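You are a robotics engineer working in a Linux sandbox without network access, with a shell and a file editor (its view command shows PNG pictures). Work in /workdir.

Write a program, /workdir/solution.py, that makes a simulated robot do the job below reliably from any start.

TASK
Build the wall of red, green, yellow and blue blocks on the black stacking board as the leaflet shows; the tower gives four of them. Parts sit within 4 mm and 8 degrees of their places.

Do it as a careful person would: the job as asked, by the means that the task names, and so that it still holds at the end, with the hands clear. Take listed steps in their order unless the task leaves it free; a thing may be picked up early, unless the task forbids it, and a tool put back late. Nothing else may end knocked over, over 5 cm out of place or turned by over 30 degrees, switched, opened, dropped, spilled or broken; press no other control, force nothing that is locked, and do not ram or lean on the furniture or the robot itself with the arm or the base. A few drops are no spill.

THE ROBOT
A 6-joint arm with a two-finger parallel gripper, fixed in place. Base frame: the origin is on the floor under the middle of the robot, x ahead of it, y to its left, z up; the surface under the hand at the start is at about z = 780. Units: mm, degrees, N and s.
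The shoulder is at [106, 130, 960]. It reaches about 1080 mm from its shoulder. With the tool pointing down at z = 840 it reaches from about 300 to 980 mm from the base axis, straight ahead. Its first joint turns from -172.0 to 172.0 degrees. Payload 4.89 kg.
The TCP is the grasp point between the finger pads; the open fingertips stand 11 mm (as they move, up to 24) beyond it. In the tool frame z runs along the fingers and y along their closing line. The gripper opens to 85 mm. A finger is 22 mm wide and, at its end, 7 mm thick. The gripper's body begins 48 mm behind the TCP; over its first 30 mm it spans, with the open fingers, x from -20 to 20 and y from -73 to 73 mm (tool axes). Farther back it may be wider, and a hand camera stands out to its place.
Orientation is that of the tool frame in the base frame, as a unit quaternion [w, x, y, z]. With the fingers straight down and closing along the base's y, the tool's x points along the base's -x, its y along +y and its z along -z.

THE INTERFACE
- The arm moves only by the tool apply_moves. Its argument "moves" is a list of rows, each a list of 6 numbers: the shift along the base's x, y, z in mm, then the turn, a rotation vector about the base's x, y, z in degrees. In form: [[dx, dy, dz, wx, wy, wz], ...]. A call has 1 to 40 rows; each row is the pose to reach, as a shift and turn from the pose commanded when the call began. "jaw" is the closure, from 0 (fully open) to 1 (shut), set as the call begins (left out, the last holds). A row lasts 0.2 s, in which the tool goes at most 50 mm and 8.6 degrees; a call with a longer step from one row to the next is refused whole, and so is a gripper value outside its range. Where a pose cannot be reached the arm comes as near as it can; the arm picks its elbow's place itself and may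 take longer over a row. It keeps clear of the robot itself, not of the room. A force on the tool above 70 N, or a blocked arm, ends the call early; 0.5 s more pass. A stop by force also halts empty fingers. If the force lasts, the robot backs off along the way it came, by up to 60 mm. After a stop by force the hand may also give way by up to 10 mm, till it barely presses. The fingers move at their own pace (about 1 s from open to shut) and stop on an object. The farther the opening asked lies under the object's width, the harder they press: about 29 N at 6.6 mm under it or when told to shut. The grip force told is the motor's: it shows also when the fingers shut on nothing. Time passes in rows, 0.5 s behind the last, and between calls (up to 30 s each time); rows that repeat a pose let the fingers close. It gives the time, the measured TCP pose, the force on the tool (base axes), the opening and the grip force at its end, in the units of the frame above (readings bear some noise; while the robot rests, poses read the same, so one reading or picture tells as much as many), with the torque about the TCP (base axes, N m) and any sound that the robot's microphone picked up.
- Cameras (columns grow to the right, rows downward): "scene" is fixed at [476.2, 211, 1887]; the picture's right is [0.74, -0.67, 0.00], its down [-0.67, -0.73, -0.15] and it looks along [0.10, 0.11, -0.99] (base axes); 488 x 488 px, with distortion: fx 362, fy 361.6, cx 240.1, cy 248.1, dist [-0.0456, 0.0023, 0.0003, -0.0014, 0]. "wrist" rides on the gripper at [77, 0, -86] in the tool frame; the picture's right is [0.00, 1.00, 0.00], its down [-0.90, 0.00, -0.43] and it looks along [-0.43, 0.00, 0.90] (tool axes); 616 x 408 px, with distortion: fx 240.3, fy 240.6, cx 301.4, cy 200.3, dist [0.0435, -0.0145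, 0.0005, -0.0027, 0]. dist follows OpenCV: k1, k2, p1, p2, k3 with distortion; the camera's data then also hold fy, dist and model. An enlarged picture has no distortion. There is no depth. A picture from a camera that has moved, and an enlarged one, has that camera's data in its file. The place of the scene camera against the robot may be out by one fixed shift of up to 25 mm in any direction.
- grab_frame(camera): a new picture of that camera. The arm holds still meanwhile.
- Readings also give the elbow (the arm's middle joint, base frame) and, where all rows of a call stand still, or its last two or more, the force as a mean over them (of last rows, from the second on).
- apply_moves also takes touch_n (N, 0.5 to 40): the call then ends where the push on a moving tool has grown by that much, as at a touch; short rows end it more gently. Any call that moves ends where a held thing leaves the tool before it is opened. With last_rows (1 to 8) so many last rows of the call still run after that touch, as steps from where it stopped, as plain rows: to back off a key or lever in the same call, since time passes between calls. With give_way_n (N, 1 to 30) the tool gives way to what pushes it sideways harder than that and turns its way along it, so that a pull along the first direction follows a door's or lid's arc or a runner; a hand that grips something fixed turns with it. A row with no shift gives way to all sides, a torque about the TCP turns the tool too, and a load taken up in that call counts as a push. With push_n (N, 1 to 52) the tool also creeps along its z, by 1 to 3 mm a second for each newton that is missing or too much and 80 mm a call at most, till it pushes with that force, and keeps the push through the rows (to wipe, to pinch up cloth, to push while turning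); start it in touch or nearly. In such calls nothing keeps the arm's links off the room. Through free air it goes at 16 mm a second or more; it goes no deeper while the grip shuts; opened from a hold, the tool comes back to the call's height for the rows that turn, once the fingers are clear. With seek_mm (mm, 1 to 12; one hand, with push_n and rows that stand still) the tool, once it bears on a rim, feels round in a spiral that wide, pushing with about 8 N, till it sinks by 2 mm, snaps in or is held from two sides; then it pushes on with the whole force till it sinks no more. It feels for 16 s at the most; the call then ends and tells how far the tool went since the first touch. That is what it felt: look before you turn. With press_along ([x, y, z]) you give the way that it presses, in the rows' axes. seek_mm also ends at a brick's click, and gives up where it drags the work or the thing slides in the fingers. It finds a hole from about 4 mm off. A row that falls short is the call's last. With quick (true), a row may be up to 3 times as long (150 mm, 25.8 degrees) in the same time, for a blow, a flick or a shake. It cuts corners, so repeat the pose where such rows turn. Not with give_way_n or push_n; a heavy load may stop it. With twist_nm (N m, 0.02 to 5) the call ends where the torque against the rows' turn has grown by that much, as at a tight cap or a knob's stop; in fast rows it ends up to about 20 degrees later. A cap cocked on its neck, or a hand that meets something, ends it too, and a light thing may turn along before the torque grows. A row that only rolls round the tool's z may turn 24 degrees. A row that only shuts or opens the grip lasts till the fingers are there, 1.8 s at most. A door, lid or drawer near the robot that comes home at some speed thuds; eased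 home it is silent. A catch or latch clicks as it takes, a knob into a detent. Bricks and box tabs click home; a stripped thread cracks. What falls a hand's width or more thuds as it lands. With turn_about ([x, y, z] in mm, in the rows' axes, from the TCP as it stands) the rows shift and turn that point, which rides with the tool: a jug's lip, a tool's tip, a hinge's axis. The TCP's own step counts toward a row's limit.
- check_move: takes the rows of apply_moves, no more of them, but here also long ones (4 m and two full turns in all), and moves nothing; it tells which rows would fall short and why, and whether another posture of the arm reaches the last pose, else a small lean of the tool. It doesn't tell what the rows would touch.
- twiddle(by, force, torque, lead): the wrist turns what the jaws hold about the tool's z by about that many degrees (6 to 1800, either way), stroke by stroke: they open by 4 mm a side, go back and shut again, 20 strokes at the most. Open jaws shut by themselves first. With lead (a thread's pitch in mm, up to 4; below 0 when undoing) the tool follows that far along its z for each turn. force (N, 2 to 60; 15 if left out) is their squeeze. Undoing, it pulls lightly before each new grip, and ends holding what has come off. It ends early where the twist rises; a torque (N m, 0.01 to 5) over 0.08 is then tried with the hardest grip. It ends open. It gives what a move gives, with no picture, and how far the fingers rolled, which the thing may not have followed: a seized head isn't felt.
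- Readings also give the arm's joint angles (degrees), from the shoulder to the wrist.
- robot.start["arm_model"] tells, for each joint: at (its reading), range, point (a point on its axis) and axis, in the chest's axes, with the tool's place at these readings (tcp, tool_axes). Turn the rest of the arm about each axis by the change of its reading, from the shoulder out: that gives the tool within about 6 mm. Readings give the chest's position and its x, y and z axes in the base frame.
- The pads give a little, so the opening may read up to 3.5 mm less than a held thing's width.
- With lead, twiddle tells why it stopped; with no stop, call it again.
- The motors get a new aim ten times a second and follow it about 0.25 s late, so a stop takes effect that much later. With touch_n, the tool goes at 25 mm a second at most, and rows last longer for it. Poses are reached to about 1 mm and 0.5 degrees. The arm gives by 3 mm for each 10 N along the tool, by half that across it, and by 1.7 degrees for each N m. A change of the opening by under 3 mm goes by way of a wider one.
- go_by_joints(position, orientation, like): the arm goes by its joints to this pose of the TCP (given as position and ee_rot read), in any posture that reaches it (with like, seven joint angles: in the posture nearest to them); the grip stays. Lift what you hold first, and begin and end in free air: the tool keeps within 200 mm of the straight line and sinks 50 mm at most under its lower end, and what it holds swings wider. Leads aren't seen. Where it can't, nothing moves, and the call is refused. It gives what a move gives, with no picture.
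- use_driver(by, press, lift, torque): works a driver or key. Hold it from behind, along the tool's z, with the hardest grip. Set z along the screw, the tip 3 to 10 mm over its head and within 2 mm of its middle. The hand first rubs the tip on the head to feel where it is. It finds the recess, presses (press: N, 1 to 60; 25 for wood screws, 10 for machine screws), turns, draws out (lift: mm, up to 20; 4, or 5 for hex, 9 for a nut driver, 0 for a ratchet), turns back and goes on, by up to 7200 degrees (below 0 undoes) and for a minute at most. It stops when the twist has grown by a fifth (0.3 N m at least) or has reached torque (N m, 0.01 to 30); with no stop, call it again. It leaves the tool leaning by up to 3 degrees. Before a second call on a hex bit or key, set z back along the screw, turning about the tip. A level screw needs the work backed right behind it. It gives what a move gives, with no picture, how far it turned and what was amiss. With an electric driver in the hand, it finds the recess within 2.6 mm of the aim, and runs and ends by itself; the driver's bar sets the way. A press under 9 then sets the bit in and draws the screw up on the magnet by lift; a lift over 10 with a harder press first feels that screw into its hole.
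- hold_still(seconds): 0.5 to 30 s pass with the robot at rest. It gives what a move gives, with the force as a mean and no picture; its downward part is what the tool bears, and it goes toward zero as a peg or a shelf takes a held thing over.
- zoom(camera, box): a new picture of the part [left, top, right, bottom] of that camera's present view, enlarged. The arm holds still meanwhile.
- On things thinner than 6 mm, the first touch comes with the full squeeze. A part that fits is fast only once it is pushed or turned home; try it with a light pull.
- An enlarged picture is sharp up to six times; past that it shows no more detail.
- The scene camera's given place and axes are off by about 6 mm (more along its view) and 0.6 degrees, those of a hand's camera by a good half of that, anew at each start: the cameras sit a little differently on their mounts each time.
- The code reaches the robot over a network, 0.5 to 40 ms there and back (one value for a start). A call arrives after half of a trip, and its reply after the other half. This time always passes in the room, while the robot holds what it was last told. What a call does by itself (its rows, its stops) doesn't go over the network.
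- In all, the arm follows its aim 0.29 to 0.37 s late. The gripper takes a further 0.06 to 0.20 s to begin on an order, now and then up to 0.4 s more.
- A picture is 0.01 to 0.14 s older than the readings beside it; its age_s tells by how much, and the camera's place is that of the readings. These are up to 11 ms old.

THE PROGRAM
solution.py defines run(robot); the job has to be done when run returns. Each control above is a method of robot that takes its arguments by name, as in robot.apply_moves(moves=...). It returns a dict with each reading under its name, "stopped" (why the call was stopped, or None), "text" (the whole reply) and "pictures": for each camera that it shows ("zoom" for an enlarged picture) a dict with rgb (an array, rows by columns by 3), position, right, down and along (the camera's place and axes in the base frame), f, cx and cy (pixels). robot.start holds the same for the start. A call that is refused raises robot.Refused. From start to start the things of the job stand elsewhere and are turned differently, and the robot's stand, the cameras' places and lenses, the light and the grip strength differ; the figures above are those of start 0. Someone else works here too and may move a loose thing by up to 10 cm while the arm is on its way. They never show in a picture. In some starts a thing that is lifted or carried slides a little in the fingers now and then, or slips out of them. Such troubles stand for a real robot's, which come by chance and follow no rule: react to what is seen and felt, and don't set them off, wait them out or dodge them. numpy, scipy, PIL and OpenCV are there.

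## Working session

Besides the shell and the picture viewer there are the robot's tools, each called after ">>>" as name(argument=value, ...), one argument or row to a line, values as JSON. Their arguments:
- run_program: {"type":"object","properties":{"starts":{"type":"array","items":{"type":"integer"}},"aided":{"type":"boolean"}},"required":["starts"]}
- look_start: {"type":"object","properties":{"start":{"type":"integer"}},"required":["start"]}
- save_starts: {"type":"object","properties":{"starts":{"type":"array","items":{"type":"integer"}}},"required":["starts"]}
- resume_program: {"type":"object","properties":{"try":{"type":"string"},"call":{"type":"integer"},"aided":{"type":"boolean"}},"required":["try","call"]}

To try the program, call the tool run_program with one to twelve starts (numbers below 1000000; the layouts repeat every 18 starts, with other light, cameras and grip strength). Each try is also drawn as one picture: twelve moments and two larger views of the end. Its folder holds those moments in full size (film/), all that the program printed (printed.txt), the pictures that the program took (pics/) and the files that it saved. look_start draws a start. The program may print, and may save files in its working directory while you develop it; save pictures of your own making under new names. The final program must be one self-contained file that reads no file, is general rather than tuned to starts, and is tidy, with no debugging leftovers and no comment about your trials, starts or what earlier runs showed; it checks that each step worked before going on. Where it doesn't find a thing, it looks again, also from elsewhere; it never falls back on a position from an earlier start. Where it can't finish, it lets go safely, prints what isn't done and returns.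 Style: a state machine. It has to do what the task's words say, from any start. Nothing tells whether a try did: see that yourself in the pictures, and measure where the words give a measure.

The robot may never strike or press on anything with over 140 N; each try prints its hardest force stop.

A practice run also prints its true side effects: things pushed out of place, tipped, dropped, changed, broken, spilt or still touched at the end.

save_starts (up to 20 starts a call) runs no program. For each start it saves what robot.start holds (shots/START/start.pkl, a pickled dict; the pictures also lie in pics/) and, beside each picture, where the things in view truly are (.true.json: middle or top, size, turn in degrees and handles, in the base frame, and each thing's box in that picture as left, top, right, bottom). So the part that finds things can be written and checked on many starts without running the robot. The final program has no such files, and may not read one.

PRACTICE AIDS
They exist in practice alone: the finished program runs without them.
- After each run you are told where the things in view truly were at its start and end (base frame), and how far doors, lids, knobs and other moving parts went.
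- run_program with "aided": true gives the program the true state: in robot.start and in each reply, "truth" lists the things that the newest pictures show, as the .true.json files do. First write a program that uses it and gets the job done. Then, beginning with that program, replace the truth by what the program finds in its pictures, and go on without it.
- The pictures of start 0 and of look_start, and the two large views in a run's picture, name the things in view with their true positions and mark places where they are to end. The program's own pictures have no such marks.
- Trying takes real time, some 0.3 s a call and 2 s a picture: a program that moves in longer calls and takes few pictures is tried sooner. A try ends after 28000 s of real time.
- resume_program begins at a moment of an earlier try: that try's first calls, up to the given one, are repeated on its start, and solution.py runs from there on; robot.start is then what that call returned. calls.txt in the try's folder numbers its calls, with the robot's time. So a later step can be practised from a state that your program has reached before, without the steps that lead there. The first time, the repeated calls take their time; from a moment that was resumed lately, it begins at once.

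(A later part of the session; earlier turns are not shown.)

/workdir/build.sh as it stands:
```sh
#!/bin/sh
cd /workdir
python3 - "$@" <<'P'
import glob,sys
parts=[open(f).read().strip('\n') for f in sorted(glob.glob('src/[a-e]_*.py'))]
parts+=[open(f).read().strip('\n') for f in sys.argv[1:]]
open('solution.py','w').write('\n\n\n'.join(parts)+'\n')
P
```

```bash
cd /workdir && cat src/c_scene.py
```

```text
# ---------------------------------------------------------------------------- finding blocks

class Block:
    """A cube on the table. The colour is None for one that is only known to bear another."""

    def __init__(self, colour, pose):
        self.colour, self.pose = colour, pose
        self.measured_in, self.measured_from = None, np.inf

    @property
    def box(self):
        return Box(self.pose, CUBE)

    def overlaps(self, other):
        return apart(self.pose.p, other.pose.p) < CUBE - 8 and abs(self.pose.p[2] - other.pose.p[2]) < CUBE - 12

    def rests_on(self, other):
        return apart(self.pose.p, other.pose.p) < CUBE and 20 < self.pose.p[2] - other.pose.p[2] < CUBE + 12


class Evidence:
    """What the pixels of a view say for (+1) or against (-1) a block of a colour; 0 where something may hide it."""
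    GRID = np.array(list(itertools.product(np.linspace(-14, 14, 5), repeat=2)))
    FACES = np.vstack([np.insert(GRID, 0, CUBE / 2, 1), np.insert(GRID, 1, CUBE / 2, 1), np.insert(GRID, 2, CUBE / 2, 1)])

    def __init__(self, view, screens):
        self.view, self.maps = view, {}
        self.open = 1 - view.behind_gripper
        coloured = np.max([view.colours[colour] for colour in (*WALL_COLOURS, "orange")], axis=0)
        self.blockless = ~view.burnt_out * (1 - cv2.dilate(coloured, np.ones((3, 3))))
        for box in screens:
            self.blank(self.blockless, box)

    def blank(self, image, box):
        pixels = self.view.project(box.corners())
        if self.view.inside(pixels, -400).all():
            cv2.fillConvexPoly(image, cv2.convexHull(np.rint(pixels).astype(np.int32)), 0)

    def explain(self, block):
        """Set aside the pixels that a known block fills."""
        self.blank(self.open, Box(block.pose, CUBE + 3))
        self.maps = {}

    def of(self, colour, blur=0):
        """A map with two layers: the evidence, and how much the pixel says either way."""
        if (colour, blur) not in self.maps:
            has = self.view.colours[colour]
            says = self.open * (has - np.minimum(self.blockless, 1 - has))
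            self.maps[colour, blur] = cv2.blur(np.dstack([says, np.abs(says)]), (2 * blur + 1,) * 2)
        return self.maps[colour, blur]

    def patches(self, colour):
        """The middles of the unexplained patches of a colour that are large enough to be part of a block."""
        _, _, stats, middles = cv2.connectedComponentsWithStats((self.of(colour)[..., 0] > 0.3).astype(np.uint8))
        for area, middle in sorted(zip(stats[1:, cv2.CC_STAT_AREA], map(tuple, middles[1:])), reverse=True):
            if area > 25 and area > 0.3 * (CUBE * self.view.scale(self.view.point_at(middle, TABLE_Z + CUBE))) ** 2:
                yield middle

    def weigh(self, colour, centres, yaws):
        """For upright cubes, sums over the pixels that they would fill: of the two layers, and of the pixels."""
        view = self.view
        if not view.inside(view.project(centres), -40).any():
            return np.zeros((3, len(centres)))
        axes = Rotation.from_euler("z", np.reshape(yaws, (-1, 1)), degrees=True).as_matrix()
        eye = np.einsum("ni,nij->nj", view.pose.p - centres, axes)
        pixels = view.project(centres[:, None] + (self.FACES * np.sign(eye)[:, None]) @ axes.transpose(0, 2, 1))
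        scale = view.focal[0] / np.linalg.norm(eye, axis=1, keepdims=True)
        faces = np.maximum(np.abs(eye) - CUBE / 2, 0) * CUBE ** 2 * scale ** 3 / view.focal[0]
        area = np.repeat(faces / len(self.GRID), len(self.GRID), axis=1) * view.inside(pixels)
        layers = view.sample(self.of(colour, int(round(3.5 * np.median(scale)))), pixels)
        return np.vstack([np.einsum("nk,nkl->ln", area, layers), area.sum(1)])


def support(evidences, colour, pose):
    """How far (-1 to 1) the views speak for a block of this colour at this pose; near 0 if it would be hidden."""
    gain, telling, area = sum(evidence.weigh(colour, pose.p[None], pose.yaw) for evidence in evidences)[:, 0]
    return gain / (max(telling, 0.3 * area) + 30)


class Scene:
    """What is known of the things on the table."""
    CLOSE = 300.0
    SPANS = (6, 6, 0, 0, 0, 12)  # how far from its noted pose a block's edges are looked for

    def __init__(self):
        self.board = self.tray = self.leaflet = None
        self.blocks = []
        self.wall = {}        # those of the blocks that sit in their slots,
        self.tolerance = 3.0  # and how far off they may seem to be

    def leaflet_boxes(self):
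        if self.leaflet is None:
            return []
        face, (width, height) = self.leaflet @ Pose((0, 0, 0), turn(-LEAFLET_LEAN, 0, 0)), LEAFLET_SIZE
        return [Box.spanning(face, (-width / 2 - 8, -8, -8), (width / 2 + 8, LEAFLET_DEPTH, height + 8))]

    def tray_boxes(self):
        if self.tray is None:
            return []
        x, y, z = TRAY_SIZE / (2, 2, 1)
        return [Box.spanning(self.tray, corner * np.array([side, side, 1]), (side * x, side * y, z))
                for corner in ((x - TRAY_WALL, -y, 0), (-x, y - TRAY_WALL, 0)) for side in (-1, 1)]

    def obstacles(self, *without):
        board = [Box(self.board.shifted(-BOARD_SIZE[2] / 2 * UP), BOARD_SIZE)] if self.board else []
        return board + self.tray_boxes() + self.leaflet_boxes() + [b.box for b in self.blocks if b not in without]

    def in_tray(self, points):
        if self.tray is None:
            return np.zeros(np.shape(points)[:-1], bool)
        return (np.abs(self.tray.local(points)[..., :2]) < TRAY_SIZE[:2] / 2).all(-1)

    def on_board(self, points):
        return (np.abs(self.board.local(points)[..., :2]) < BOARD_SIZE[:2] / 2).all(-1)

    def floor(self, points):
        """The height of what a lowest block at these places stands on."""
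        in_line = (np.abs(self.board.local(points)[..., :2]) < (1.5 * POCKET_PITCH + 5, 5)).all(-1)
        return TABLE_Z + TRAY_FLOOR * self.in_tray(points) + BOARD_SIZE[2] * self.on_board(points) - POCKET_DEPTH * in_line

    def level(self, block):
        return int(round((block.pose.p[2] - CUBE / 2 - self.floor(block.pose.p)) / CUBE))

    def uncovered(self, block):
        return not any(other.rests_on(block) for other in self.blocks)

    def slot_pose(self, slot):
        return self.board @ Pose((slot.x, 0, CUBE * (slot.row + 0.5) - POCKET_DEPTH))

    def move_board(self, pose):
        self.board = pose
        for slot, block in self.wall.items():
            block.pose = self.slot_pose(slot)

    def loose(self):
        return [block for block in self.blocks if block not in self.wall.values()]

    def strays(self):
        """The blocks on the board that aren't part of the wall."""
        return [block for block in self.loose() if self.on_board(block.pose.p)]

    def open_slots(self):
        """The empty slots of the lowest row that isn't complete."""
        empty = [slot for slot in SLOTS if slot not in self.wall]
        return [slot for slot in empty if slot.row == empty[0].row]

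    def sits(self, slot, view):
        """Whether a view has nothing against a slot's block being well in its place."""
        block = self.wall[slot]
        fit = fit_cube([view], slot.colour, block.pose, self.SPANS, self.obstacles(block))
        return fit.samples < 40 or (fit.quality > 0.6 and apart(fit.pose.p, block.pose.p) < self.tolerance
                                    and angle_between(fit.pose, block.pose) < 2 * self.tolerance)

    def check_wall(self, view):
        """Strike out of the wall the blocks that aren't in their places, and those that they bear."""
        for slot in SLOTS:
            bearers = [other for other in SLOTS if other.row == slot.row - 1 and abs(other.x - slot.x) < CUBE]
            if slot in self.wall and not (all(other in self.wall for other in bearers) and self.sits(slot, view)):
                print(f"the {slot.colour} block of row {slot.row + 1} has to be set anew")
                del self.wall[slot]
                self.tolerance = min(4.0, self.tolerance + 0.4)

    def may_stand(self, colour, place, level):
        if colour not in WALL_COLOURS:
            return level == 0 and self.in_tray(place)
        foot = np.array([place[0], place[1], TABLE_Z + 1])
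        return (apart(place, (0, 0)) < 1080 and apart(place, self.board.p) < 700
                and all(box.distance(point) > 0 for box in self.leaflet_boxes() for point in (place, foot)))

    def best_cube(self, evidences, colour, place, level):
        """The block near a place and at a level that explains most, and how much that is."""
        yaw = 0.0
        for offsets, turns in ((range(-18, 19, 6), range(0, 90, 18)), (range(-4, 5, 2), range(-12, 13, 6))):
            tries = np.array(list(itertools.product(offsets, offsets, [0], turns))) + (*place, yaw)
            tries[:, 2] = self.floor(tries[:, :3]) + CUBE * (level + 0.5)
            gains = sum(evidence.weigh(colour, tries[:, :3], tries[:, 3])[0] for evidence in evidences)
            *place, yaw = tries[gains.argmax()]
        return Block(colour, level_pose(place, yaw)), gains.max()

    def block_at(self, evidences, colour, view, pixel, centre, radius):
        """The block that explains a patch of colour round a pixel, or None.

        One that would stand on nothing known must show a clear outline.
        """
        places = {level: view.point_at(pixel, TABLE_Z + CUBE * (level + 0.6)) for level in range(5)}
        places = {level: place for level, place in places.items() if self.may_stand(colour, place, level)}
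        if not any(apart(place, centre) < radius for place in places.values()):
            return None
        cubes = [self.best_cube(evidences, colour, place, level) for level, place in places.items()]
        most, best, found = max(gain for _, gain in cubes), 0.0, None
        for block, gain in cubes:
            share = support(evidences, colour, block.pose) if gain > 0.7 * most else 0.0
            if share < 0.2 or any(block.overlaps(other) for other in self.blocks if other.colour):
                continue
            fit = self.measure(block, [evidence.view for evidence in evidences])
            borne = self.level(block) == 0 or any(block.rests_on(other) for other in self.blocks)
            score = gain / most + fit.quality + 0.1 * borne
            if score > best and (block.measured_in or borne and share > 0.4):
                best, found = score, block
        return found

    def add(self, block):
        """Note a block, and that others must bear it if it is up high."""
        self.blocks = [other for other in self.blocks if not block.overlaps(other)] + [block]
        if self.level(block) > 0 and not any(block.rests_on(other) for other in self.blocks):
            self.add(Block(None, block.pose.shifted(-CUBE * UP)))

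    def forget(self, block):
        """Drop a block that isn't there, with those that were only thought to bear it."""
        self.blocks.remove(block)
        for other in [other for other in self.blocks if not other.colour and block.rests_on(other)]:
            self.forget(other)

    def measure(self, block, views):
        """Refine a block's pose by its edges, unless it has been measured better before; returns the fit."""
        others = [other for other in self.blocks if other is block or other.overlaps(block)]
        fit = fit_cube(views, block.colour, block.pose, self.SPANS, self.obstacles(*others))
        distance = min(np.linalg.norm(view.pose.p - block.pose.p) for view in views)
        if fit.quality > 0.72 and fit.samples >= 40:
            if distance < max(self.CLOSE, block.measured_from) or apart(fit.pose.p, block.pose.p) > 4:
                block.pose, block.measured_in, block.measured_from = fit.pose, views[-1], distance
        return fit

    def still_there(self, block, evidences):
        """Clear edges confirm a block; the want of its colour, or of its edges from close by, rules it out."""
        views = [evidence.view for evidence in evidences]
        fit = self.measure(block, views)
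        if fit.quality > 0.8 and fit.samples >= 60:
            return True
        close = np.linalg.norm(views[-1].pose.p - block.pose.p) < self.CLOSE
        return (support(evidences, block.colour, block.pose) > -0.4
                and (fit.quality > 0.6 or fit.samples < 48 or not close))

    @staticmethod
    def account_for(blocks, evidences):
        """Set aside the pixels of these blocks, from the top down; those without a colour get the one they show."""
        for block in sorted(blocks, key=lambda block: (not block.colour, -block.pose.p[2])):
            block.colour = block.colour or next((c for c in WALL_COLOURS if support(evidences, c, block.pose) > 0.4), None)
            for evidence in evidences if block.colour else ():
                evidence.explain(block)

    def update(self, views, centre, radius):
        """Check the known blocks near a place against the views, and add those that are new."""
        evidences = [Evidence(view, self.tray_boxes()) for view in views]
        for block in sorted(self.loose(), key=lambda block: -block.pose.p[2]):
            if block.colour and apart(block.pose.p, centre) < radius and not self.still_there(block, evidences):
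                self.forget(block)
        self.account_for(self.blocks, evidences)
        for colour, evidence in itertools.product(("blue", "red", "green", "yellow", "orange", "white"), evidences):
            tried, pixels = set(), evidence.patches(colour)
            while pixel := next((pixel for pixel in pixels if pixel not in tried), None):
                tried.add(pixel)
                if block := self.block_at(evidences, colour, evidence.view, pixel, centre, radius):
                    self.add(block)
                    self.account_for(self.blocks[self.blocks.index(block):], evidences)
                    pixels = evidence.patches(colour)
```

```bash
cd /workdir && cat src/b_vision.py; cat t20.py t22.py; cat lg.py; cat ed.py; ls runs; df -h . | tail -1
```

```text
# ---------------------------------------------------------------------------- pictures

def ramp(value, middle, width):
    return np.clip((value - middle) / width + 0.5, 0, 1)


def camera_axes(picture):
    return Rotation.from_matrix(np.column_stack([picture[a] for a in ("right", "down", "along")])).as_matrix()


def read_pose(reading):
    w, x, y, z = reading["ee_rot"]
    return Pose(reading["position"], Rotation.from_quat([x, y, z, w]).as_matrix())


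class Camera:
    """The hand camera: its mount on the tool and its white balance."""
    TABLE_COLOUR = np.array([160, 138, 114]) / 255

    def __init__(self, start):
        picture = start["pictures"]["wrist"]
        self.given_mount = read_pose(start).inverse() @ Pose(picture["position"], camera_axes(picture))
        self.mount = self.given_mount
        self.gains = np.full(3, 1 / 255)

    def balance(self, pictures):
        """Set the gains so that the table, which fills most of these pictures, gets its usual colour."""
        rgb = np.vstack([p["rgb"][:len(p["rgb"]) // 2].reshape(-1, 3) for p in pictures]) + 1.0
        warm = (rgb[:, 0] > 1.12 * rgb[:, 2]) & (rgb[:, 0] > rgb[:, 1]) & (rgb[:, 0] < 2 * rgb[:, 2])
        self.gains = self.TABLE_COLOUR / np.median(rgb[warm] if warm.mean() > 0.1 else rgb, axis=0)

    def balanced(self, raw):
        """A picture in the usual colours. Red clips first on wood, so there it is restored from the green."""
        rgb = (raw * self.gains).astype(np.float32)
        rgb[..., 0] = np.maximum(rgb[..., 0], 1.17 * rgb[..., 1] * (raw[..., 0] > 248))
        return rgb


class View:
    """A picture of the hand camera, with the place that it was taken from."""

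    def __init__(self, camera, picture, reading, held=None):
        self.camera = camera
        self.tool = Pose(reading["position"], camera_axes(picture) @ camera.given_mount.R.T)
        self.gripper = gripper_boxes(self.tool, reading["gripper_width"])
        if held:
            self.gripper.append(Box(self.tool @ held, CUBE + 4))
        self.rgb = camera.balanced(picture["rgb"])
        self.burnt_out = picture["rgb"][..., :2].min(-1) > 248
        self.height, self.width = self.rgb.shape[:2]
        self.focal = np.array([picture["f"], picture.get("fy", picture["f"])])
        self.centre = np.array([picture["cx"], picture["cy"]])
        self.dist = np.array(picture.get("dist", np.zeros(5)), float)
        self.colours = self.classify()
        self.tones = np.log(self.rgb + 0.08)
        self.coarse_rays = self.rays(np.stack(np.meshgrid(np.arange(1, self.width, 3.0),
                                                          np.arange(1, self.height, 3.0)), -1))
        self.behind_gripper = self.covered(self.gripper, 2.0)

    @property
    def pose(self):
        return self.tool @ self.camera.mount

    def classify(self):
        """For each block colour a map of how surely (0 to 1) a pixel has it."""
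        hue, saturation, value = cv2.split(cv2.cvtColor(cv2.GaussianBlur(self.rgb, (0, 0), 0.7), cv2.COLOR_RGB2HSV))
        chroma = saturation * value

        def hues(low, high, blend):
            return ramp(-np.abs(wrap(hue - (low + high) / 2)), (low - high) / 2, blend) * ramp(chroma, 0.035, 0.02)

        return {
            "red": hues(-25, 15, 4) * ramp(saturation, 0.34, 0.1),
            "orange": hues(16, 28, 3) * ramp(saturation, 0.58, 0.1) * ramp(value, 0.3, 0.1),
            "yellow": hues(32, 68, 3) * ramp(saturation, np.interp(hue, (36, 39, 46), (0.84, 0.62, 0.42)), 0.1),
            "green": hues(68, 145, 8) * ramp(saturation, 0.14, 0.06),
            "blue": hues(214, 262, 8) * np.maximum(ramp(chroma, 0.075, 0.03), ramp(saturation, 0.42, 0.1)),
            "white": ramp(-saturation, -0.31, 0.06) * ramp(value, 0.2, 0.1),
        }

    def project(self, points, pose=None):
        """The pixels of points; far outside the picture for those that are out of sight."""
        local = (pose or self.pose).local(points)
        xy = local[..., :2] / np.maximum(local[..., 2:], 1e-3)
        x, y = xy[..., 0], xy[..., 1]
        k1, k2, p1, p2, k3 = self.dist
        r2 = np.minimum(x * x + y * y, 3.0)
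        bend = np.stack([2 * p1 * x * y + p2 * (r2 + 2 * x * x), p1 * (r2 + 2 * y * y) + 2 * p2 * x * y], -1)
        xy = xy * (1 + r2 * (k1 + r2 * (k2 + r2 * k3)))[..., None] + bend * (r2 < 3.0)[..., None]
        return np.clip(xy * self.focal + self.centre, -1e4, 1e4)

    def rays(self, pixels):
        """The directions of pixels in the camera's axes."""
        normal = (np.asarray(pixels, float) - self.centre) / self.focal
        xy = cv2.undistortPoints(normal.reshape(-1, 1, 2), np.eye(3), self.dist).reshape(normal.shape)
        return np.concatenate([xy, np.ones_like(xy[..., :1])], -1)

    def point_at(self, pixel, z):
        """The point at height z that a pixel shows."""
        ray = self.pose.R @ self.rays(pixel)
        return self.pose.p + ray * (z - self.pose.p[2]) / min(ray[2], -1e-3)

    def scale(self, points):
        """Pixels per mm at these points."""
        return self.focal[0] / np.maximum(self.pose.local(points)[..., 2], 50)

    def inside(self, pixels, border=2):
        return ((pixels > border) & (pixels < np.array([self.width, self.height]) - 1 - border)).all(-1)

    def sees(self, points, screens=()):
        """Whether points are in the picture, and behind neither the gripper nor one of the screens."""
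        seen = self.inside(self.project(points))
        for box in (*self.gripper, *screens):
            seen &= ~box.hides(self.pose.p, points, 1.5)
        return seen

    def covered(self, boxes, margin):
        """The mask of the pixels that look at one of the boxes."""
        far = self.pose.world(self.coarse_rays * 3000)
        mask = np.zeros(far.shape[:2], np.uint8)
        for box in boxes:
            mask |= box.hides(self.pose.p, far, margin)
        return np.kron(mask, np.ones((3, 3), np.uint8))[np.ix_(
            np.minimum(np.arange(self.height), 3 * len(mask) - 1),
            np.minimum(np.arange(self.width), 3 * mask.shape[1] - 1))].astype(np.float32)

    @staticmethod
    def sample(image, pixels):
        """The image's values at a two-dimensional array of pixels."""
        return cv2.remap(image, pixels.astype(np.float32), None, cv2.INTER_LINEAR, borderMode=cv2.BORDER_REPLICATE)


# ---------------------------------------------------------------------------- finding patterns

def match_pattern(views, feature, pattern, centre, radius, yaws, step):
    """Slide and turn a pattern over the table till it agrees best with a feature of the views.

    The pattern maps levels of the feature to the points that have them; their z are heights in the base frame.
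    Returns the correlation, the place and the yaw.
    """
    points = np.vstack(list(pattern.values()))
    sizes = np.array([len(part) for part in pattern.values()])
    kinds, levels = np.repeat(np.arange(len(sizes)), sizes), np.array(list(pattern), np.float32)[:, None, None]
    rim = int(np.hypot(points[:, 0], points[:, 1]).max() / step) + 2
    n = 2 * int(radius / step) + 1
    axis = step * (np.arange(n + 2 * rim) - (n // 2 + rim))
    x, y = np.meshgrid(centre[0] + axis, centre[1] + axis, indexing="ij")
    layers = {z: np.zeros((3, *x.shape), np.float32) for z in set(points[:, 2])}
    for view in views:
        image = feature(view)
        for z, layer in layers.items():
            pixels = view.project(np.stack([x, y, np.full_like(x, z)], -1))
            seen = view.inside(pixels) & (view.sample(view.behind_gripper, pixels) < 0.01)
            value = view.sample(image, pixels)
            layer += np.stack([seen, seen * value, seen * value ** 2])
    best = (-1.0, np.array(centre[:2], float), 0.0)
    for yaw in yaws:
        cells = np.rint(points @ turn(0, 0, yaw).T / step).astype(int) + rim
        sums = np.zeros((len(sizes), 3, n, n), np.float32)
        for kind, (i, j, _), z in zip(kinds, cells, points[:, 2]):
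            sums[kind] += layers[z][:, i:i + n, j:j + n]
        counts, (count, total, squares) = sums[:, 0], sums.sum(0) + 1e-3
        centred = levels - (levels * counts).sum(0) / count
        spreads = ((centred ** 2 * counts).sum(0) + 1e-3) * (np.maximum(squares - total ** 2 / count, 0) + 1e-4 * count)
        in_sight = np.minimum(1, (counts / sizes[:, None, None]).min(0) / 0.6)
        score = in_sight * (centred * sums[:, 1]).sum(0) / np.sqrt(spreads)
        i, j = np.unravel_index(score.argmax(), score.shape)
        if score[i, j] > best[0]:
            best = (float(score[i, j]), np.array([x[i + rim, 0], y[0, j + rim]]), float(yaw))
    return best


def find_pattern(views, feature, pattern, centre, radius, yaws, step, least):
    """A coarse and then a fine search; returns the level pose at the centre's height, or None."""
    _, place, yaw = match_pattern(views, feature, pattern, centre, radius, yaws, step)
    fine_yaws = yaw + (yaws[1] - yaws[0]) * np.linspace(-1, 1, 9)
    score, place, yaw = match_pattern(views, feature, pattern, place, 2 * step, fine_yaws, step / 4)
    return level_pose([*place, centre[2]], yaw) if score > least else None


def outline(length, width, z, spacing):
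    """Points round a level rectangle."""
    xs = np.linspace(-length / 2, length / 2, int(length / spacing) + 2)
    ys = np.linspace(-width / 2, width / 2, int(width / spacing) + 2)
    return np.array([(x, y, z) for x in xs for y in ys if x in xs[[0, -1]] or y in ys[[0, -1]]])


def find_leaflet(views, centre, facing):
    """The pose of the middle of the leaflet's foot, or None."""
    cell = LEAFLET_SIZE[0] / len(LEAFLET_PRINT[0])
    slope = turn(-LEAFLET_LEAN, 0, 0) @ UP
    pattern = {level: [((column + 0.5) * cell - LEAFLET_SIZE[0] / 2, 0, TABLE_Z) + (row + 0.5) * cell * slope
                       for row, line in enumerate(LEAFLET_PRINT[::-1])
                       for column, found in enumerate(line) if found == mark] for level, mark in enumerate("#.")}

    def paper(view):
        return cv2.GaussianBlur(np.log(view.rgb.min(-1) + 0.1), (0, 0), 1.5)

    return find_pattern(views, paper, pattern, (*centre[:2], TABLE_Z), 600, facing + np.arange(-80, 81, 5.0), 12.0, 0.5)


def find_board(views, centre, radius):
    """The rough pose of the middle of the board's top, or None."""
    z = TABLE_Z + BOARD_SIZE[2]
    stripe = [(x, STRIPE_MIDDLE[1], z) for x in np.linspace(-100, 100, 30)]
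    black = [(x, y, z) for x in np.linspace(-105, 105, 15) for y in (-25, 0, 25, 39) if y < 30 or abs(x) > 50]
    pattern = {0.0: black, 0.5: outline(250, 110, z, 20), 1.0: stripe}
    return find_pattern(views, lambda view: view.rgb.min(-1), pattern, (*centre[:2], z), radius,
                        np.arange(0, 360, 3.0), 3.0, 0.65)


def find_tray(views, centre, radius):
    """The pose of the middle of the tray's foot, or None."""
    length, width, z = TRAY_SIZE + TABLE_Z * UP
    wood = np.vstack([outline(length - TRAY_WALL, width - TRAY_WALL, z, 16), outline(length - 70, width - 70, z, 30)])
    pattern = {0.0: outline(length + 10, width + 10, z, 16), 1.0: wood}
    return find_pattern(views, lambda view: np.clip(view.rgb[..., 0] - view.rgb[..., 2], 0.16, 0.3), pattern,
                        (*centre[:2], TABLE_Z), radius, np.arange(0, 180, 3.0), 4.0, 0.5)


# ---------------------------------------------------------------------------- fitting edges

# Samples on a model's edge. Going outward across it a feature drops; with any_contrast, other changes count too.
Edge = namedtuple("Edge", "points tangent outward feature any_contrast")
Fit = namedtuple("Fit", "pose mount quality samples")


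def straight_edge(middle, half, count, outward, feature, any_contrast=False):
    return Edge(middle + np.linspace(-1, 1, count)[:, None] * half, unit(half), outward, feature, any_contrast)


def cube_edges(colour):
    """The model of a cube: the rounded edges that an eye sees, of its outline and between its faces."""
    def edges(view, eye):
        for along, a, b in np.eye(3)[[[0, 1, 2], [1, 2, 0], [2, 0, 1]]]:
            for out_a, out_b in itertools.product((-a, a), (-b, b)):
                axis = (out_a + out_b) * (CUBE / 2 - CUBE_ROUNDING)
                sight = unit(eye - axis - along * (eye @ along))
                if max(sight @ out_a, sight @ out_b) <= 0:
                    continue
                outward = np.cross(along, sight) * np.sign(np.cross(along, sight) @ axis + 1e-9)
                inner = min(sight @ out_a, sight @ out_b) > 0.1
                yield straight_edge(axis + CUBE_ROUNDING * (unit(axis) if inner else outward), along * (CUBE / 2 - 3.5),
                                    12, outward, None if inner else 0.4 * view.colours[colour], True)
    return edges


def board_edges(view, eye):
    """The model of the board: its stripe, and those edges of its top whose side is turned away."""
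    bright = view.tones[..., 0]
    for (across, along), sign in itertools.product(((0, 1), (1, 0)), (-1, 1)):
        outward, tangent = sign * np.eye(3)[across], np.eye(3)[along]
        yield straight_edge(STRIPE_MIDDLE + outward * STRIPE_SIZE[across] / 2,
                            tangent * (STRIPE_SIZE[along] / 2 - 2.5), (30, 5)[along], outward, bright)
        if eye @ outward < BOARD_SIZE[across] / 2:
            yield straight_edge(outward * BOARD_SIZE[across] / 2, tangent * (BOARD_SIZE[along] / 2 - 5),
                                (24, 16)[along], outward, -bright)


class Crossing:
    """Search lines across one edge of a model in a view, and how strong a step lies at each offset along them.

    Offsets are counted in half pixels, or in larger steps where the picture is enlarged.
    """

    def __init__(self, view, edge, seen, pose, eye, reach):
        self.view, self.points = view, edge.points[seen]
        self.pixels, ahead, outside = (view.project(pose.world(self.points + shift), eye)
                                       for shift in (0, edge.tangent, edge.outward))
        normals = unit(ahead - self.pixels + 1e-9) @ [[0, 1], [-1, 0]]
        scale = view.scale(pose.world(self.points)).mean()
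        self.step = max(0.5, 0.2 * scale)
        self.normals = normals * np.sign((normals * (outside - self.pixels)).sum(1))[:, None]
        self.reach = max(3, round(reach * scale / self.step))
        line = self.along(np.arange(-self.reach - 4, self.reach + 5))
        self.strength = np.zeros((len(line), 2 * self.reach + 1))
        if edge.feature is not None:
            self.strength += self.drop(view.sample(edge.feature, line))
        if edge.any_contrast:
            contrast = np.linalg.norm(self.drop(view.sample(view.tones, line)), axis=-1)
            self.strength += 0.6 * contrast / (contrast + 0.15)

    def along(self, offsets):
        return self.pixels[:, None] + self.step * offsets[..., None] * self.normals[:, None]

    @staticmethod
    def drop(profile):
        return sum(profile[:, 4 - k:-4 - k] - profile[:, 4 + k:profile.shape[1] - 4 + k] for k in (1, 2, 3, 4)) / 4

    def offsets(self, pose, eye):
        """Where the edge crosses the lines if the model and the camera have these poses."""
        return ((self.view.project(pose.world(self.points), eye) - self.pixels) * self.normals).sum(1) / self.step

    def peaks(self):
        """For each line the offset of the strongest step, and whether it is a clear one."""
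        offsets = np.arange(-self.reach, self.reach + 1)
        best = (self.strength * (1 - 0.2 * (offsets / self.reach) ** 2)).argmax(1)
        found = offsets[best].astype(float)
        for _ in range(2):
            rgb = self.view.sample(self.view.rgb, self.along(found[:, None] + np.arange(-4, 5)))
            contrast = rgb[:, 0] - rgb[:, -1]
            share = np.einsum("nkc,nc->nk", rgb - rgb[:, -1:], contrast) / ((contrast ** 2).sum(1)[:, None] + 1e-6)
            found += np.clip(share.clip(0, 1).sum(1) - 4.5, -1, 1)
        return found, self.strength[np.arange(len(best)), best] > 0.3


def crossings(views, model, pose, mount, reach, screens):
    """The crossings of all edges of a model that are in sight. With screens None, nothing can hide it."""
    found = []
    for view in views:
        eye = view.tool @ mount
        for edge in model(view, pose.local(eye.p)):
            points = pose.world(edge.points)
            seen = view.inside(view.project(points, eye), 6) & (screens is None or view.sees(points, screens))
            if seen.any():
                found.append(Crossing(view, edge, seen, pose, eye, reach))
    return found


def search_edges(views, model, pose, spans, screens):
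    """Try a grid of shifts and turns, up to these spans along the model's axes; returns the pose that fits best."""
    mount = views[0].camera.mount
    basis = np.diag(np.array(spans, float))[np.array(spans) > 0]
    grid = np.array(list(itertools.product(np.linspace(-1, 1, 17), repeat=len(basis))))
    score = -4.0 * (grid ** 2).sum(1)
    for crossing in crossings(views, model, pose, mount, 1.5 * max(spans[:3]), screens):
        slopes = np.array([10 * crossing.offsets(pose.nudged(change / 10), crossing.view.pose) for change in basis])
        cells = np.clip(np.rint(grid @ slopes).astype(int) + crossing.reach, 0, 2 * crossing.reach)
        score += crossing.strength[np.arange(len(crossing.points)), cells].sum(1)
    return pose.nudged(grid[score.argmax()] @ basis)


def fit_edges(views, model, pose, freedom, reach, screens, mount_freedom=(0,) * 6):
    """Move a model from a pose till its edges lie on those in the views.

    freedom tells how far it may plausibly shift and turn along each of its own axes, mount_freedom the same
    for the camera's mount, and reach how far off the edges may be at first. The quality of the fit is the
    share of the edge samples in sight that were found where they belong.
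    """
    mount = views[0].camera.mount
    sigma = np.array([*freedom, *mount_freedom], float)
    basis = np.diag(sigma)[sigma > 0]
    state = np.zeros(len(basis))

    def placed(values):
        change = values @ basis
        return pose.nudged(change[:6]), mount.nudged(change[6:])

    def misfit(values):
        now, now_mount = placed(values)
        return (np.concatenate([line.offsets(now, line.view.tool @ now_mount) for line in lines]) - targets) / 1.6

    while reach > 0.5:
        lines = crossings(views, model, *placed(state), reach, screens)
        if not lines:
            return Fit(pose, mount, 0.0, 0)
        targets, usable = map(np.concatenate, zip(*(line.peaks() for line in lines)))
        slopes = np.column_stack([(misfit(state + step) - misfit(state)) / 1e-3 for step in 1e-3 * np.eye(len(state))])
        for softness in (max(1.0, reach), max(1.0, reach / 2), 1.0, 1.0):
            errors = misfit(state)
            weighted = slopes.T * usable / (1 + (errors / softness) ** 2)
            state = state - np.linalg.solve(weighted @ slopes + np.eye(len(state)), weighted @ errors + state)
        reach /= 2
    return Fit(*placed(state), float((usable & (np.abs(misfit(state)) < 1.5)).mean()), len(usable))


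def fit_cube(views, colour, pose, spans, screens):
    """Find a cube's edges within these spans of a pose."""
    model = cube_edges(colour)
    return fit_edges(views, model, search_edges(views, model, pose, spans, screens), np.array(spans) / 3, 1.5, screens)


def fit_board(views, rough, screens, mount_freedom=(0,) * 6):
    """The best of the fits that start from places round a rough pose of the board."""
    starts = [rough @ Pose((x, y, 0)) for x, y in itertools.product((0, -6, 6, -12, 12), repeat=2)]
    return max((fit_edges(views, board_edges, start, (20, 20, 0, 0, 0, 5), 10, screens, mount_freedom)
                for start in starts), key=lambda fit: fit.quality)
from lg import *
run=sys.argv[1]; S=shots(run); start,log=pickle.load(open(f'runs/{run}/log.pkl','rb'))
class R: pass
r=R(); r.start=start; arm=Arm(r); arm.camera=S[0].cam
s=[s for s in S if s.state=='survey'][5]; sc=scene(s); pl=Planner(arm,sc)
print('leaflet',sc.leaflet.p,sc.leaflet.yaw,[t for t in start['truth'] if 'leaf' in t['name']])
for b in sc.blocks: print(b.colour,b.pose.p,'%.0f'%b.pose.yaw)
b=max(sc.loose(),key=lambda b:b.pose.p[2]); print(sc.leaflet.local(b.pose.p),sc.uncovered(b),[(g.tool.p,g.cost) for g in pl.grips(b)][:3])
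print([ (n,k['state'],r['stopped'],r['text'][:300]) for n,kw,r,k in log[-3:]])
from lg import *
run='011_start6'; S=shots(run); start,log=pickle.load(open(f'runs/{run}/log.pkl','rb'))
class R: pass
r=R(); r.start=start; arm=Arm(r); arm.camera=S[0].cam
sc=scene(S[-1]); V=[view(s) for s in S[:5]]
L=find_leaflet(V,sc.leaflet.p,sc.leaflet.yaw); print(sc.leaflet.p,sc.leaflet.yaw,L.p,L.yaw,L.local([642,677,913]))
face=L@Pose((0,0,0),turn(-27,0,0)); box=Box.spanning(face,(-210,0,0),(210,193,297))
for opening in (52.,44.):
  Planner.OPENING=opening; pl=Planner(arm,sc)
  for z,yaw0 in ((867.5,29),(832.5,32)):
    for yaw in yaw0+np.arange(-90,181,90):
        o=[]
        for lean in (20,10,0,-10,-20,-30,-38):
            oo=[]
            for depth in (23.5,16):
                tool=tool_pose([424.5,817.5,z+(CUBE-depth)/2],yaw,lean)
                overlap = (depth / 2 - 11 * np.sin(np.radians(abs(lean)))) / np.cos(np.radians(lean))
                tool = tool @ Pose((0, 0, overlap - fingertip(CUBE))); gate=tool.shifted(36*UP)
                oo.append('%3.0f'%pl.clearance((tool,tool.shifted(18*UP),gate,pl.hover_over(tool)),[box],(CUBE,opening)))
            o.append('%d:%s s%.3f%s'%(lean,'/'.join(oo),arm.posture(gate)[0],'' if arm.reaches(gate) else '!'))
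        print(opening,z,yaw,' '.join(o))
import pickle,glob,sys,time
import numpy as np,cv2
from PIL import Image
import solution
from solution import *
np.set_printoptions(precision=1, suppress=True, linewidth=200)
PP=lambda p: p and Pose(*p)
class Shot: pass
def shots(run):
    """all pictures of a run, with what was known"""
    start,log=pickle.load(open(f'runs/{run}/log.pkl','rb')); out=[]; read=start; truth=start.get('truth',[])
    cam=Camera(start); known={}
    for i,(name,kw,r,info) in enumerate(log):
        if name=='apply_moves': read=r; continue
        s=Shot(); pic=dict(next(iter(r['pictures'].values()))); pic['rgb']=cv2.imdecode(pic['rgb'],1)
        s.pic,s.read,s.info,s.call,s.n,s.truth,s.cam,s.zoom=pic,read,info,i+1,len(out)+1,r.get('truth',[]),cam,name=='zoom'
        s.state=info['state']; s.next=log[min(i+1,len(log)-1)][3]; out.append(s)
    cam.balance([s.pic for s in out[:5]]); cam.mount=PP(log[-1][3]['mount'])
    return out
def view(s,held=None): return View(s.cam,s.pic,s.read,held)
def scene(s):
    sc=Scene(); sc.board,sc.tray,sc.leaflet=(PP(s.info[k]) for k in ('board','tray','leaflet'))
    for c,p,m in s.info['blocks']:
        b=Block(c,PP(p)); b.measured_from=m; sc.blocks.append(b)
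    return sc
def tpose(t,dz=.5): return level_pose(np.array(t['centre'])+[0,0,dz],t.get('yaw') or 0)
def tblocks(s): return [Block(t['name'].split()[0],tpose(t)) for t in s.truth if 'wooden block' in t['name']]
def tboard(s): return next((tpose(t,9) for t in s.truth if t['name']=='stacking board'),None)
PAL={'red':(1,0,0),'orange':(1,.5,0),'yellow':(1,1,0),'green':(0,1,0),'blue':(0,0,1)}
def cmap(v): return sum(v.colours[c][...,None]*np.array(PAL[c]) for c in PAL)+.25*v.behind_gripper[...,None]
def draw(v,blocks,im=None,z=1,at=None,r=100):
    im=(np.clip(v.rgb if im is None else im,0,1)*255).astype(np.uint8); im=cv2.resize(im,None,fx=z,fy=z,interpolation=cv2.INTER_CUBIC)
    for b in blocks:
        px=v.project(b.box.corners())
        if v.inside(px,-100).all(): cv2.polylines(im,[cv2.convexHull(np.rint(((px+.5)*z-.5)*16).astype(np.int32))],True,(255,0,255) if b.colour else (0,255,255),1,cv2.LINE_AA,4)
    if at is not None:
        c=np.clip(v.project(np.array(at,float)),r,[v.width-r,v.height-r]).astype(int)*z; im=im[c[1]-r*z:c[1]+r*z,c[0]-r*z:c[0]+r*z]
    return np.ascontiguousarray(im)
def sheet(ims,cols,out='tmp/a.png'):
    h=max(i.shape[0] for i in ims); w=max(i.shape[1] for i in ims); o=np.zeros((h*(-(-len(ims)//cols)),w*cols,3),np.uint8)
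    for k,i in enumerate(ims): o[h*(k//cols):h*(k//cols)+i.shape[0],w*(k%cols):w*(k%cols)+i.shape[1]]=i
    Image.fromarray(o).save(out)
def sub(f,a,b):
    s=open(f).read(); assert s.count(a)==1,(f,a,s.count(a)); open(f,'w').write(s.replace(a,b))
def between(f,a,b,new):
    s=open(f).read(); assert s.count(a)==1,(f,a,s.count(a)); i=s.index(a); j=s.index(b,i); open(f,'w').write(s[:i]+new+s[j:])
A,B,C,D,E,Z=('src/%s.py'%n for n in 'a_geo b_vision c_scene d_arm e_job z_dev'.split())
002_start1
003_start0
003_start15
003_start8
004_start10
005_start10
006_start0
006_start1
006_start2
006_start3
006_start4
006_start5
006_start6
006_start7
006_start8
007_start10
007_start11
007_start12
007_start13
007_start14
007_start15
007_start16
007_start17
007_start9
008_start0
009_start12
009_start2
009_start3
009_start8
010_start1
010_start2
010_start3
010_start4
011_start10
011_start11
011_start5
011_start6
011_start7
011_start9
012_start6
/dev/vda        252G  2.3G   79G   3% /
```

```bash
cd /workdir && ./build.sh && python3 t22.py; python3 t17.py 011_start9; cat t17.py; cat runs/012_start6/printed.txt | head -40
```

```text
[570.4 608.6 780. ] -44.31123174113186 [573.4 611.6 780. ] -44.31123174113186 [  3.4  94.7 133. ]
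52.0 867.5 -61 20:-21/-20 s0.927 10:-13/-13 s0.961 0:  0/  0 s0.995! -10:  9/  9 s1.031! -20: 18/ 19 s1.067! -30: 19/ 22 s1.103! -38: 20/ 23 s1.131!
52.0 867.5 29 20:-12/-10 s1.094! 10:  5/  6 s1.044! 0:  5/  6 s0.995! -10:  5/  6 s0.948 -20:  5/  8 s0.904 -30:  6/ 10 s0.865 -38:  7/ 12 s0.838
52.0 867.5 119 20: 18/ 19 s1.067! 10:  9/  9 s1.031! 0:  0/  0 s0.995! -10:-13/-13 s0.961 -20:-21/-20 s0.927 -30:-26/-25 s0.896 -38:-30/-29 s0.873
52.0 867.5 209 20:  5/  8 s0.904 10:-10/-10 s0.948 0:-15/-15 s0.995! -10:-21/-22 s1.044! -20:-27/-27 s1.094! -30:-34/-32 s1.143! -38:-41/-42 s1.181!
52.0 832.5 -58 20:-26/-25 s0.923 10:-12/-12 s0.953 0:  2/  2 s0.985 -10: 12/ 13 s1.018! -20: 20/ 22 s1.052! -30: 21/ 23 s1.086! -38: 22/ 25 s1.113!
52.0 832.5 32 20:-25/-25 s1.087! 10: -8/ -7 s1.035! 0: -4/ -1 s0.985 -10:  0/  0 s0.937 -20:  1/  1 s0.892 -30:  1/  2 s0.852 -38:  2/  5 s0.826
52.0 832.5 122 20: 18/ 22 s1.052! 10: 12/ 13 s1.018! 0:  2/  2 s0.985 -10:-12/-12 s0.953 -20:-26/-25 s0.923 -30:-33/-32 s0.895 -38:-38/-37 s0.875
52.0 832.5 212 20: -2/ -2 s0.892 10: -7/ -6 s0.937 0:-10/-10 s0.985 -10:-16/-16 s1.035! -20:-25/-25 s1.087! -30:-35/-36 s1.138! -38:-40/-40 s1.178!
44.0 867.5 -61 20:-21/-20 s0.927 10:-13/-13 s0.961 0:  0/  0 s0.995! -10:  9/  9 s1.031! -20: 18/ 19 s1.067! -30: 20/ 22 s1.103! -38: 21/ 23 s1.131!
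44.0 867.5 29 20:-12/-10 s1.094! 10:  5/  7 s1.044! 0:  5/  8 s0.995! -10:  7/  9 s0.948 -20:  8/ 10 s0.904 -30:  9/ 11 s0.865 -38:  9/ 13 s0.838
44.0 867.5 119 20: 18/ 19 s1.067! 10:  9/  9 s1.031! 0:  0/  0 s0.995! -10:-13/-13 s0.961 -20:-21/-20 s0.927 -30:-26/-25 s0.896 -38:-30/-29 s0.873
44.0 867.5 209 20:  8/ 10 s0.904 10:-10/-10 s0.948 0:-15/-15 s0.995! -10:-21/-22 s1.044! -20:-27/-27 s1.094! -30:-34/-32 s1.143! -38:-41/-42 s1.181!
44.0 832.5 -58 20:-26/-25 s0.923 10:-11/-12 s0.953 0:  2/  2 s0.985 -10: 12/ 13 s1.018! -20: 21/ 22 s1.052! -30: 21/ 23 s1.086! -38: 22/ 25 s1.113!
44.0 832.5 32 20:-25/-25 s1.087! 10: -8/ -7 s1.035! 0: -4/ -1 s0.985 -10:  2/  4 s0.937 -20:  4/  5 s0.892 -30:  5/  5 s0.852 -38:  5/  7 s0.826
44.0 832.5 122 20: 18/ 22 s1.052! 10: 12/ 13 s1.018! 0:  2/  2 s0.985 -10:-11/-12 s0.953 -20:-26/-25 s0.923 -30:-33/-33 s0.895 -38:-38/-38 s0.875
44.0 832.5 212 20: -2/ -2 s0.892 10: -7/ -6 s0.937 0:-10/-10 s0.985 -10:-16/-16 s1.035! -20:-25/-25 s1.087! -30:-35/-36 s1.138! -38:-40/-40 s1.178!
011_start9
  board est-true [-0.3  0.4] 0.1 mount [ 0.9 -0.4 -2.4]
   1   -50 F [ 0.  -1.3  0. ] felt off [ 0.1 -0.4] opened [ 0.1 -0.4] held-true [-0.2  0.8] true off [ 0.2 -0.4] inspect off [ 0.6 -1.7] toolx 1
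   1    50 F [-0.7  0.   0.4] felt off [ 0.  -0.4] opened [ 0.1 -0.5] held-true [ 0.2 -0.1] true off [ 0.2 -0.5] inspect off [ 0.7 -1. ] toolx 1
   1     0 F [0.2 0.1 0.9] felt off [0.5 0. ] opened [0.5 0. ] held-true [-3.  -0.3] true off [3.1 0.3] inspect off [ 0.6 -1.3] toolx 1
   1     0 F [-0.1 -0.   0.8] felt off [ 0.2 -0.6] opened [ 0.2 -0.6] held-true [-0.3 -0.4] true off [0. 0.] inspect off [ 0.6 -1.3] toolx 1
   2    25 F [ 0.6 -0.6  0. ] felt off [-0.   0.2] opened [-0.   0.2] held-true [-0.2 -0.1] true off [-0.1  0.2] inspect off [ 0.7 -1.3] toolx 1
   2   -25 F [1.  0.2 0.6] felt off [-0.7 -0.4] opened [-0.7 -0.4] held-true [-1.1  0. ] true off [-0.8 -0.6] inspect off [ 0.1 -2.3] toolx 1
from lg import *
for run in sys.argv[1:]:
    S=shots(run); start,log=pickle.load(open(f'runs/{run}/log.pkl','rb')); print(run)
    last=[s for s in S if s.state=='inspect' and s.zoom][-1]; vl=view(last); scl=scene(last)
    tb=tboard([s for s in S if s.state=='inspect' and not s.zoom][-1])
    print('  board est-true',tb.local(scl.board.p)[:2],'%.1f'%wrap(scl.board.yaw-tb.yaw), 'mount',(S[0].cam.given_mount.inverse()@S[0].cam.mount).p)
    prev=None
    for i,(name,kw,r,info) in enumerate(log):
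        if info['state']=='release' and prev[3]['state']=='set_down' and info['slot'] and info['slot'][0]>0:
            sl=Slot(*info['slot']); sc=Scene(); sc.board=PP(info['board']); place=sc.slot_pose(sl); tool=read_pose(prev[2])
            off=place.local((tool@PP(prev[3]['held'])).p); off2=place.local((read_pose(r)@PP(prev[3]['held'])).p)
            s=next(s for s in S if s.call>i); t=min(tblocks(s),key=lambda b:np.linalg.norm(b.pose.p-place.p))
            z=[s for s in S if s.call<=i][-1]; tz=min(tblocks(z),key=lambda b:np.linalg.norm(b.pose.p-view(z).tool.p)); e=((view(z).tool@PP(prev[3]['held'])).p-tz.pose.p)@place.R
            b=min(scl.blocks,key=lambda b:np.linalg.norm(b.pose.p-place.p)); f=fit_cube([vl],b.colour,b.pose,scl.SPANS,scl.obstacles(b))
            print('  ',sl.row,'%5.0f'%sl.x,'F',np.array(prev[2]['contact_force'])@place.R,'felt off',off[:2],'opened',off2[:2],'held-true',e[:2],'true off',tb.local(t.pose.p)[:2]-[sl.x,0],'inspect off',b.pose.local(f.pose.p)[:2],'toolx %.0f'%(tool.R[:,0]@place.R[:,0]))
        prev=log[i]
{'stopped': None, 'text': "would fall short: row 32, 33, 34, 35, 36, 37, 38, 39 (row 32: the arm would meet the robot's body; short by 11.0 mm and 0.0 degrees; no clear posture reaches the last pose from here; it does with the tool turned by [-14.0, -5.0, 0.0] degrees about the base axes)", 'would fall short': "row 32, 33, 34, 35, 36, 37, 38, 39 (row 32: the arm would meet the robot's body; short by 11.0 mm and 0.0 degrees; no clear posture reaches the last pose from here; it does with the tool turned by [-14.0, -5.0, 0.0] degrees about the base axes)", 'truth': [{'name': 'stacking board', 'centre': [551.0, 252.0, 789.0], 'size': [230.0, 90.0, 18.0], 'yaw': -132.0, 'tilt': 0, 'foot_top_z': [780.0, 798.0]}, {'name': 'green wooden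 block', 'centre': [414.0, 606.0, 797.0], 'size': [35.0, 35.0, 35.0], 'yaw': -112.0, 'tilt': 0, 'foot_top_z': [780.0, 815.0]}, {'name': 'yellow wooden block', 'centre': [729.0, 49.0, 802.0], 'size': [35.0, 35.0, 35.0], 'yaw': -87.0, 'tilt': 0, 'foot_top_z': [785.0, 820.0]}, {'name': 'blue wooden block', 'centre': [424.0, 817.0, 937.0], 'size': [35.0, 35.0, 35.0], 'yaw': 36.0, 'tilt': 0, 'foot_top_z': [920.0, 955.0]}, {'name': 'red wooden block', 'centre': [425.0, 817.0, 902.0], 'size': [35.0, 35.0, 35.0], 'yaw': 31.0, 'tilt': 0, 'foot_top_z': [885.0, 920.0]}, {'name': 'red wooden block', 'centre': [424.0, 817.0, 867.0], 'size': [35.0, 35.0, 35.0], 'yaw': 29.0, 'tilt': 0, 'foot_top_z': [850.0, 885.0]}, {'name': 'green wooden block', 'centre': [341.0, 454.0, 797.0], 'size': [35.0, 35.0, 35.0], 'yaw': 84.0, 'tilt': 0, 'foot_top_z': [780.0, 815.0]}, {'name': 'yellow wooden block', 'centre': [531.0, 462.0, 797.0], 'size': [35.0, 35.0, 35.0], 'yaw': 75.0, 'tilt': 0, 'foot_top_z': [780.0, 815.0]}, {'name': 'blue wooden block', 'centre': [214.0, 536.0, 797.0], 'size': [35.0, 35.0, 35.0], 'yaw': -131.0, 'tilt': 0, 'foot_top_z': [780.0, 815.0]}, {'name': 'red wooden block', 'centre': [425.0, 818.0, 832.0], 'size': [35.0, 35.0, 35.0], 'yaw': 32.0, 'tilt': 0, 'foot_top_z': [815.0, 850.0]}, {'name': 'white wooden block', 'centre': [668.0, 97.0, 802.0], 'size': [35.0, 35.0, 35.0], 'yaw': 71.0, 'tilt': 0, 'foot_top_z': [785.0, 820.0]}, {'name': 'orange wooden block', 'centre': [645.0, 38.0, 802.0], 'size': [35.0, 35.0, 35.0], 'yaw': 59.0, 'tilt': 0, 'foot_top_z': [785.0, 820.0]}, {'name': 'block tray', 'centre': [707.0, 96.0, 793.0], 'size': [230.0, 150.0, 26.0], 'yaw': 66.0, 'tilt': 0, 'foot_top_z': [780.0, 806.0]}], 'pictures': {}}
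810 0 0 would fall short: row 32, 33, 34, 35, 36, 37, 38, 39 (row 32: the arm would meet the robot's body; short by 11.0 mm and 0.0 degrees; no clear posture 
810 90 0 would fall short: row 32, 33, 34, 35, 36, 37, 38, 39 (row 32: the arm would meet the robot's body; short by 10.0 mm and 0.0 degrees; no clear posture 
810 -90 0 would fall short: row 32, 33, 34, 35, 36, 37, 38, 39 (row 32: the arm would meet the robot's body; short by 9.0 mm and 0.0 degrees; no clear posture r
810 0 -20 would fall short: row 22, 23, 24, 25, 26, 27, 28, 29, 30, 31, 32, 33, 34, 35, 36, 37, 38, 39 (row 22: the arm would meet the robot's body; short by 6.
810 0 20 every row is in reach
810 150 0 would fall short: row 28, 29, 30, 31, 32, 33, 34, 35, 36, 37, 38, 39 (row 28: joint 6 at its end (1 is at the shoulder); short by 12.0 mm and 0.0 degr
900 0 0 would fall short: row 39 (row 39: the arm would meet the robot's body; short by 13.0 mm and 0.0 degrees; no clear posture reaches the last pose from h
900 90 0 would fall short: row 38, 39 (row 38: the arm would meet the robot's body; short by 4.0 mm and 0.0 degrees; no clear posture reaches the last pose fro
900 -90 0 would fall short: row 38, 39 (row 38: the arm would meet the robot's body; short by 4.0 mm and 0.0 degrees; no clear posture reaches the last pose fro
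900 0 -20 would fall short: row 28, 29, 30, 31, 32, 33, 34, 35, 36, 37, 38, 39 (row 28: the arm would meet the robot's body; short by 4.0 mm and 0.0 degrees; no
900 0 20 every row is in reach
900 150 0 would fall short: row 28, 29, 30, 31, 32, 33, 34, 35, 36, 37, 38, 39 (row 28: joint 6 at its end (1 is at the shoulder); short by 12.0 mm and 0.0 degr
1000 0 0 every row is in reach
1000 90 0 every row is in reach
1000 -90 0 every row is in reach
1000 0 -20 would fall short: row 36, 37, 38, 39 (row 36: the arm can't take that pose from this posture; short by 10.0 mm and 0.0 degrees; no clear posture reach
1000 0 20 every row is in reach
1000 150 0 would fall short: row 28, 29, 30, 31, 32, 33, 34, 35, 36, 37, 38, 39 (row 28: joint 6 at its end (1 is at the shoulder); short by 12.0 mm and 0.0 degr
1130 0 0 every row is in reach
1130 90 0 every row is in reach
1130 -90 0 every row is in reach
1130 0 -20 would fall short: row 36, 37, 38, 39 (row 36: the arm can't take that pose from this posture; short by 7.0 mm and 0.0 degrees; no clear posture reache
1130 0 20 every row is in reach
1130 150 0 would fall short: row 28, 29, 30, 31, 32, 33, 34, 35, 36, 37, 38, 39 (row 28: joint 6 at its end (1 is at the shoulder); short by 12.0 mm and 0.0 degr
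1230 0 0 every row is in reach
1230 90 0 every row is in reach
1230 -90 0 every row is in reach
1230 0 -20 would fall short: row 36, 37, 38, 39 (row 36: the arm can't take that pose from this posture; short by 7.0 mm and 0.0 degrees; no clear posture reache
1230 0 20 every row is in reach
1230 150 0 would fall short: row 28, 29, 30, 31, 32, 33, 34, 35, 36, 37, 38, 39 (row 28: joint 6 at its end (1 is at the shoulder); short by 12.0 mm and 0.0 degr
```

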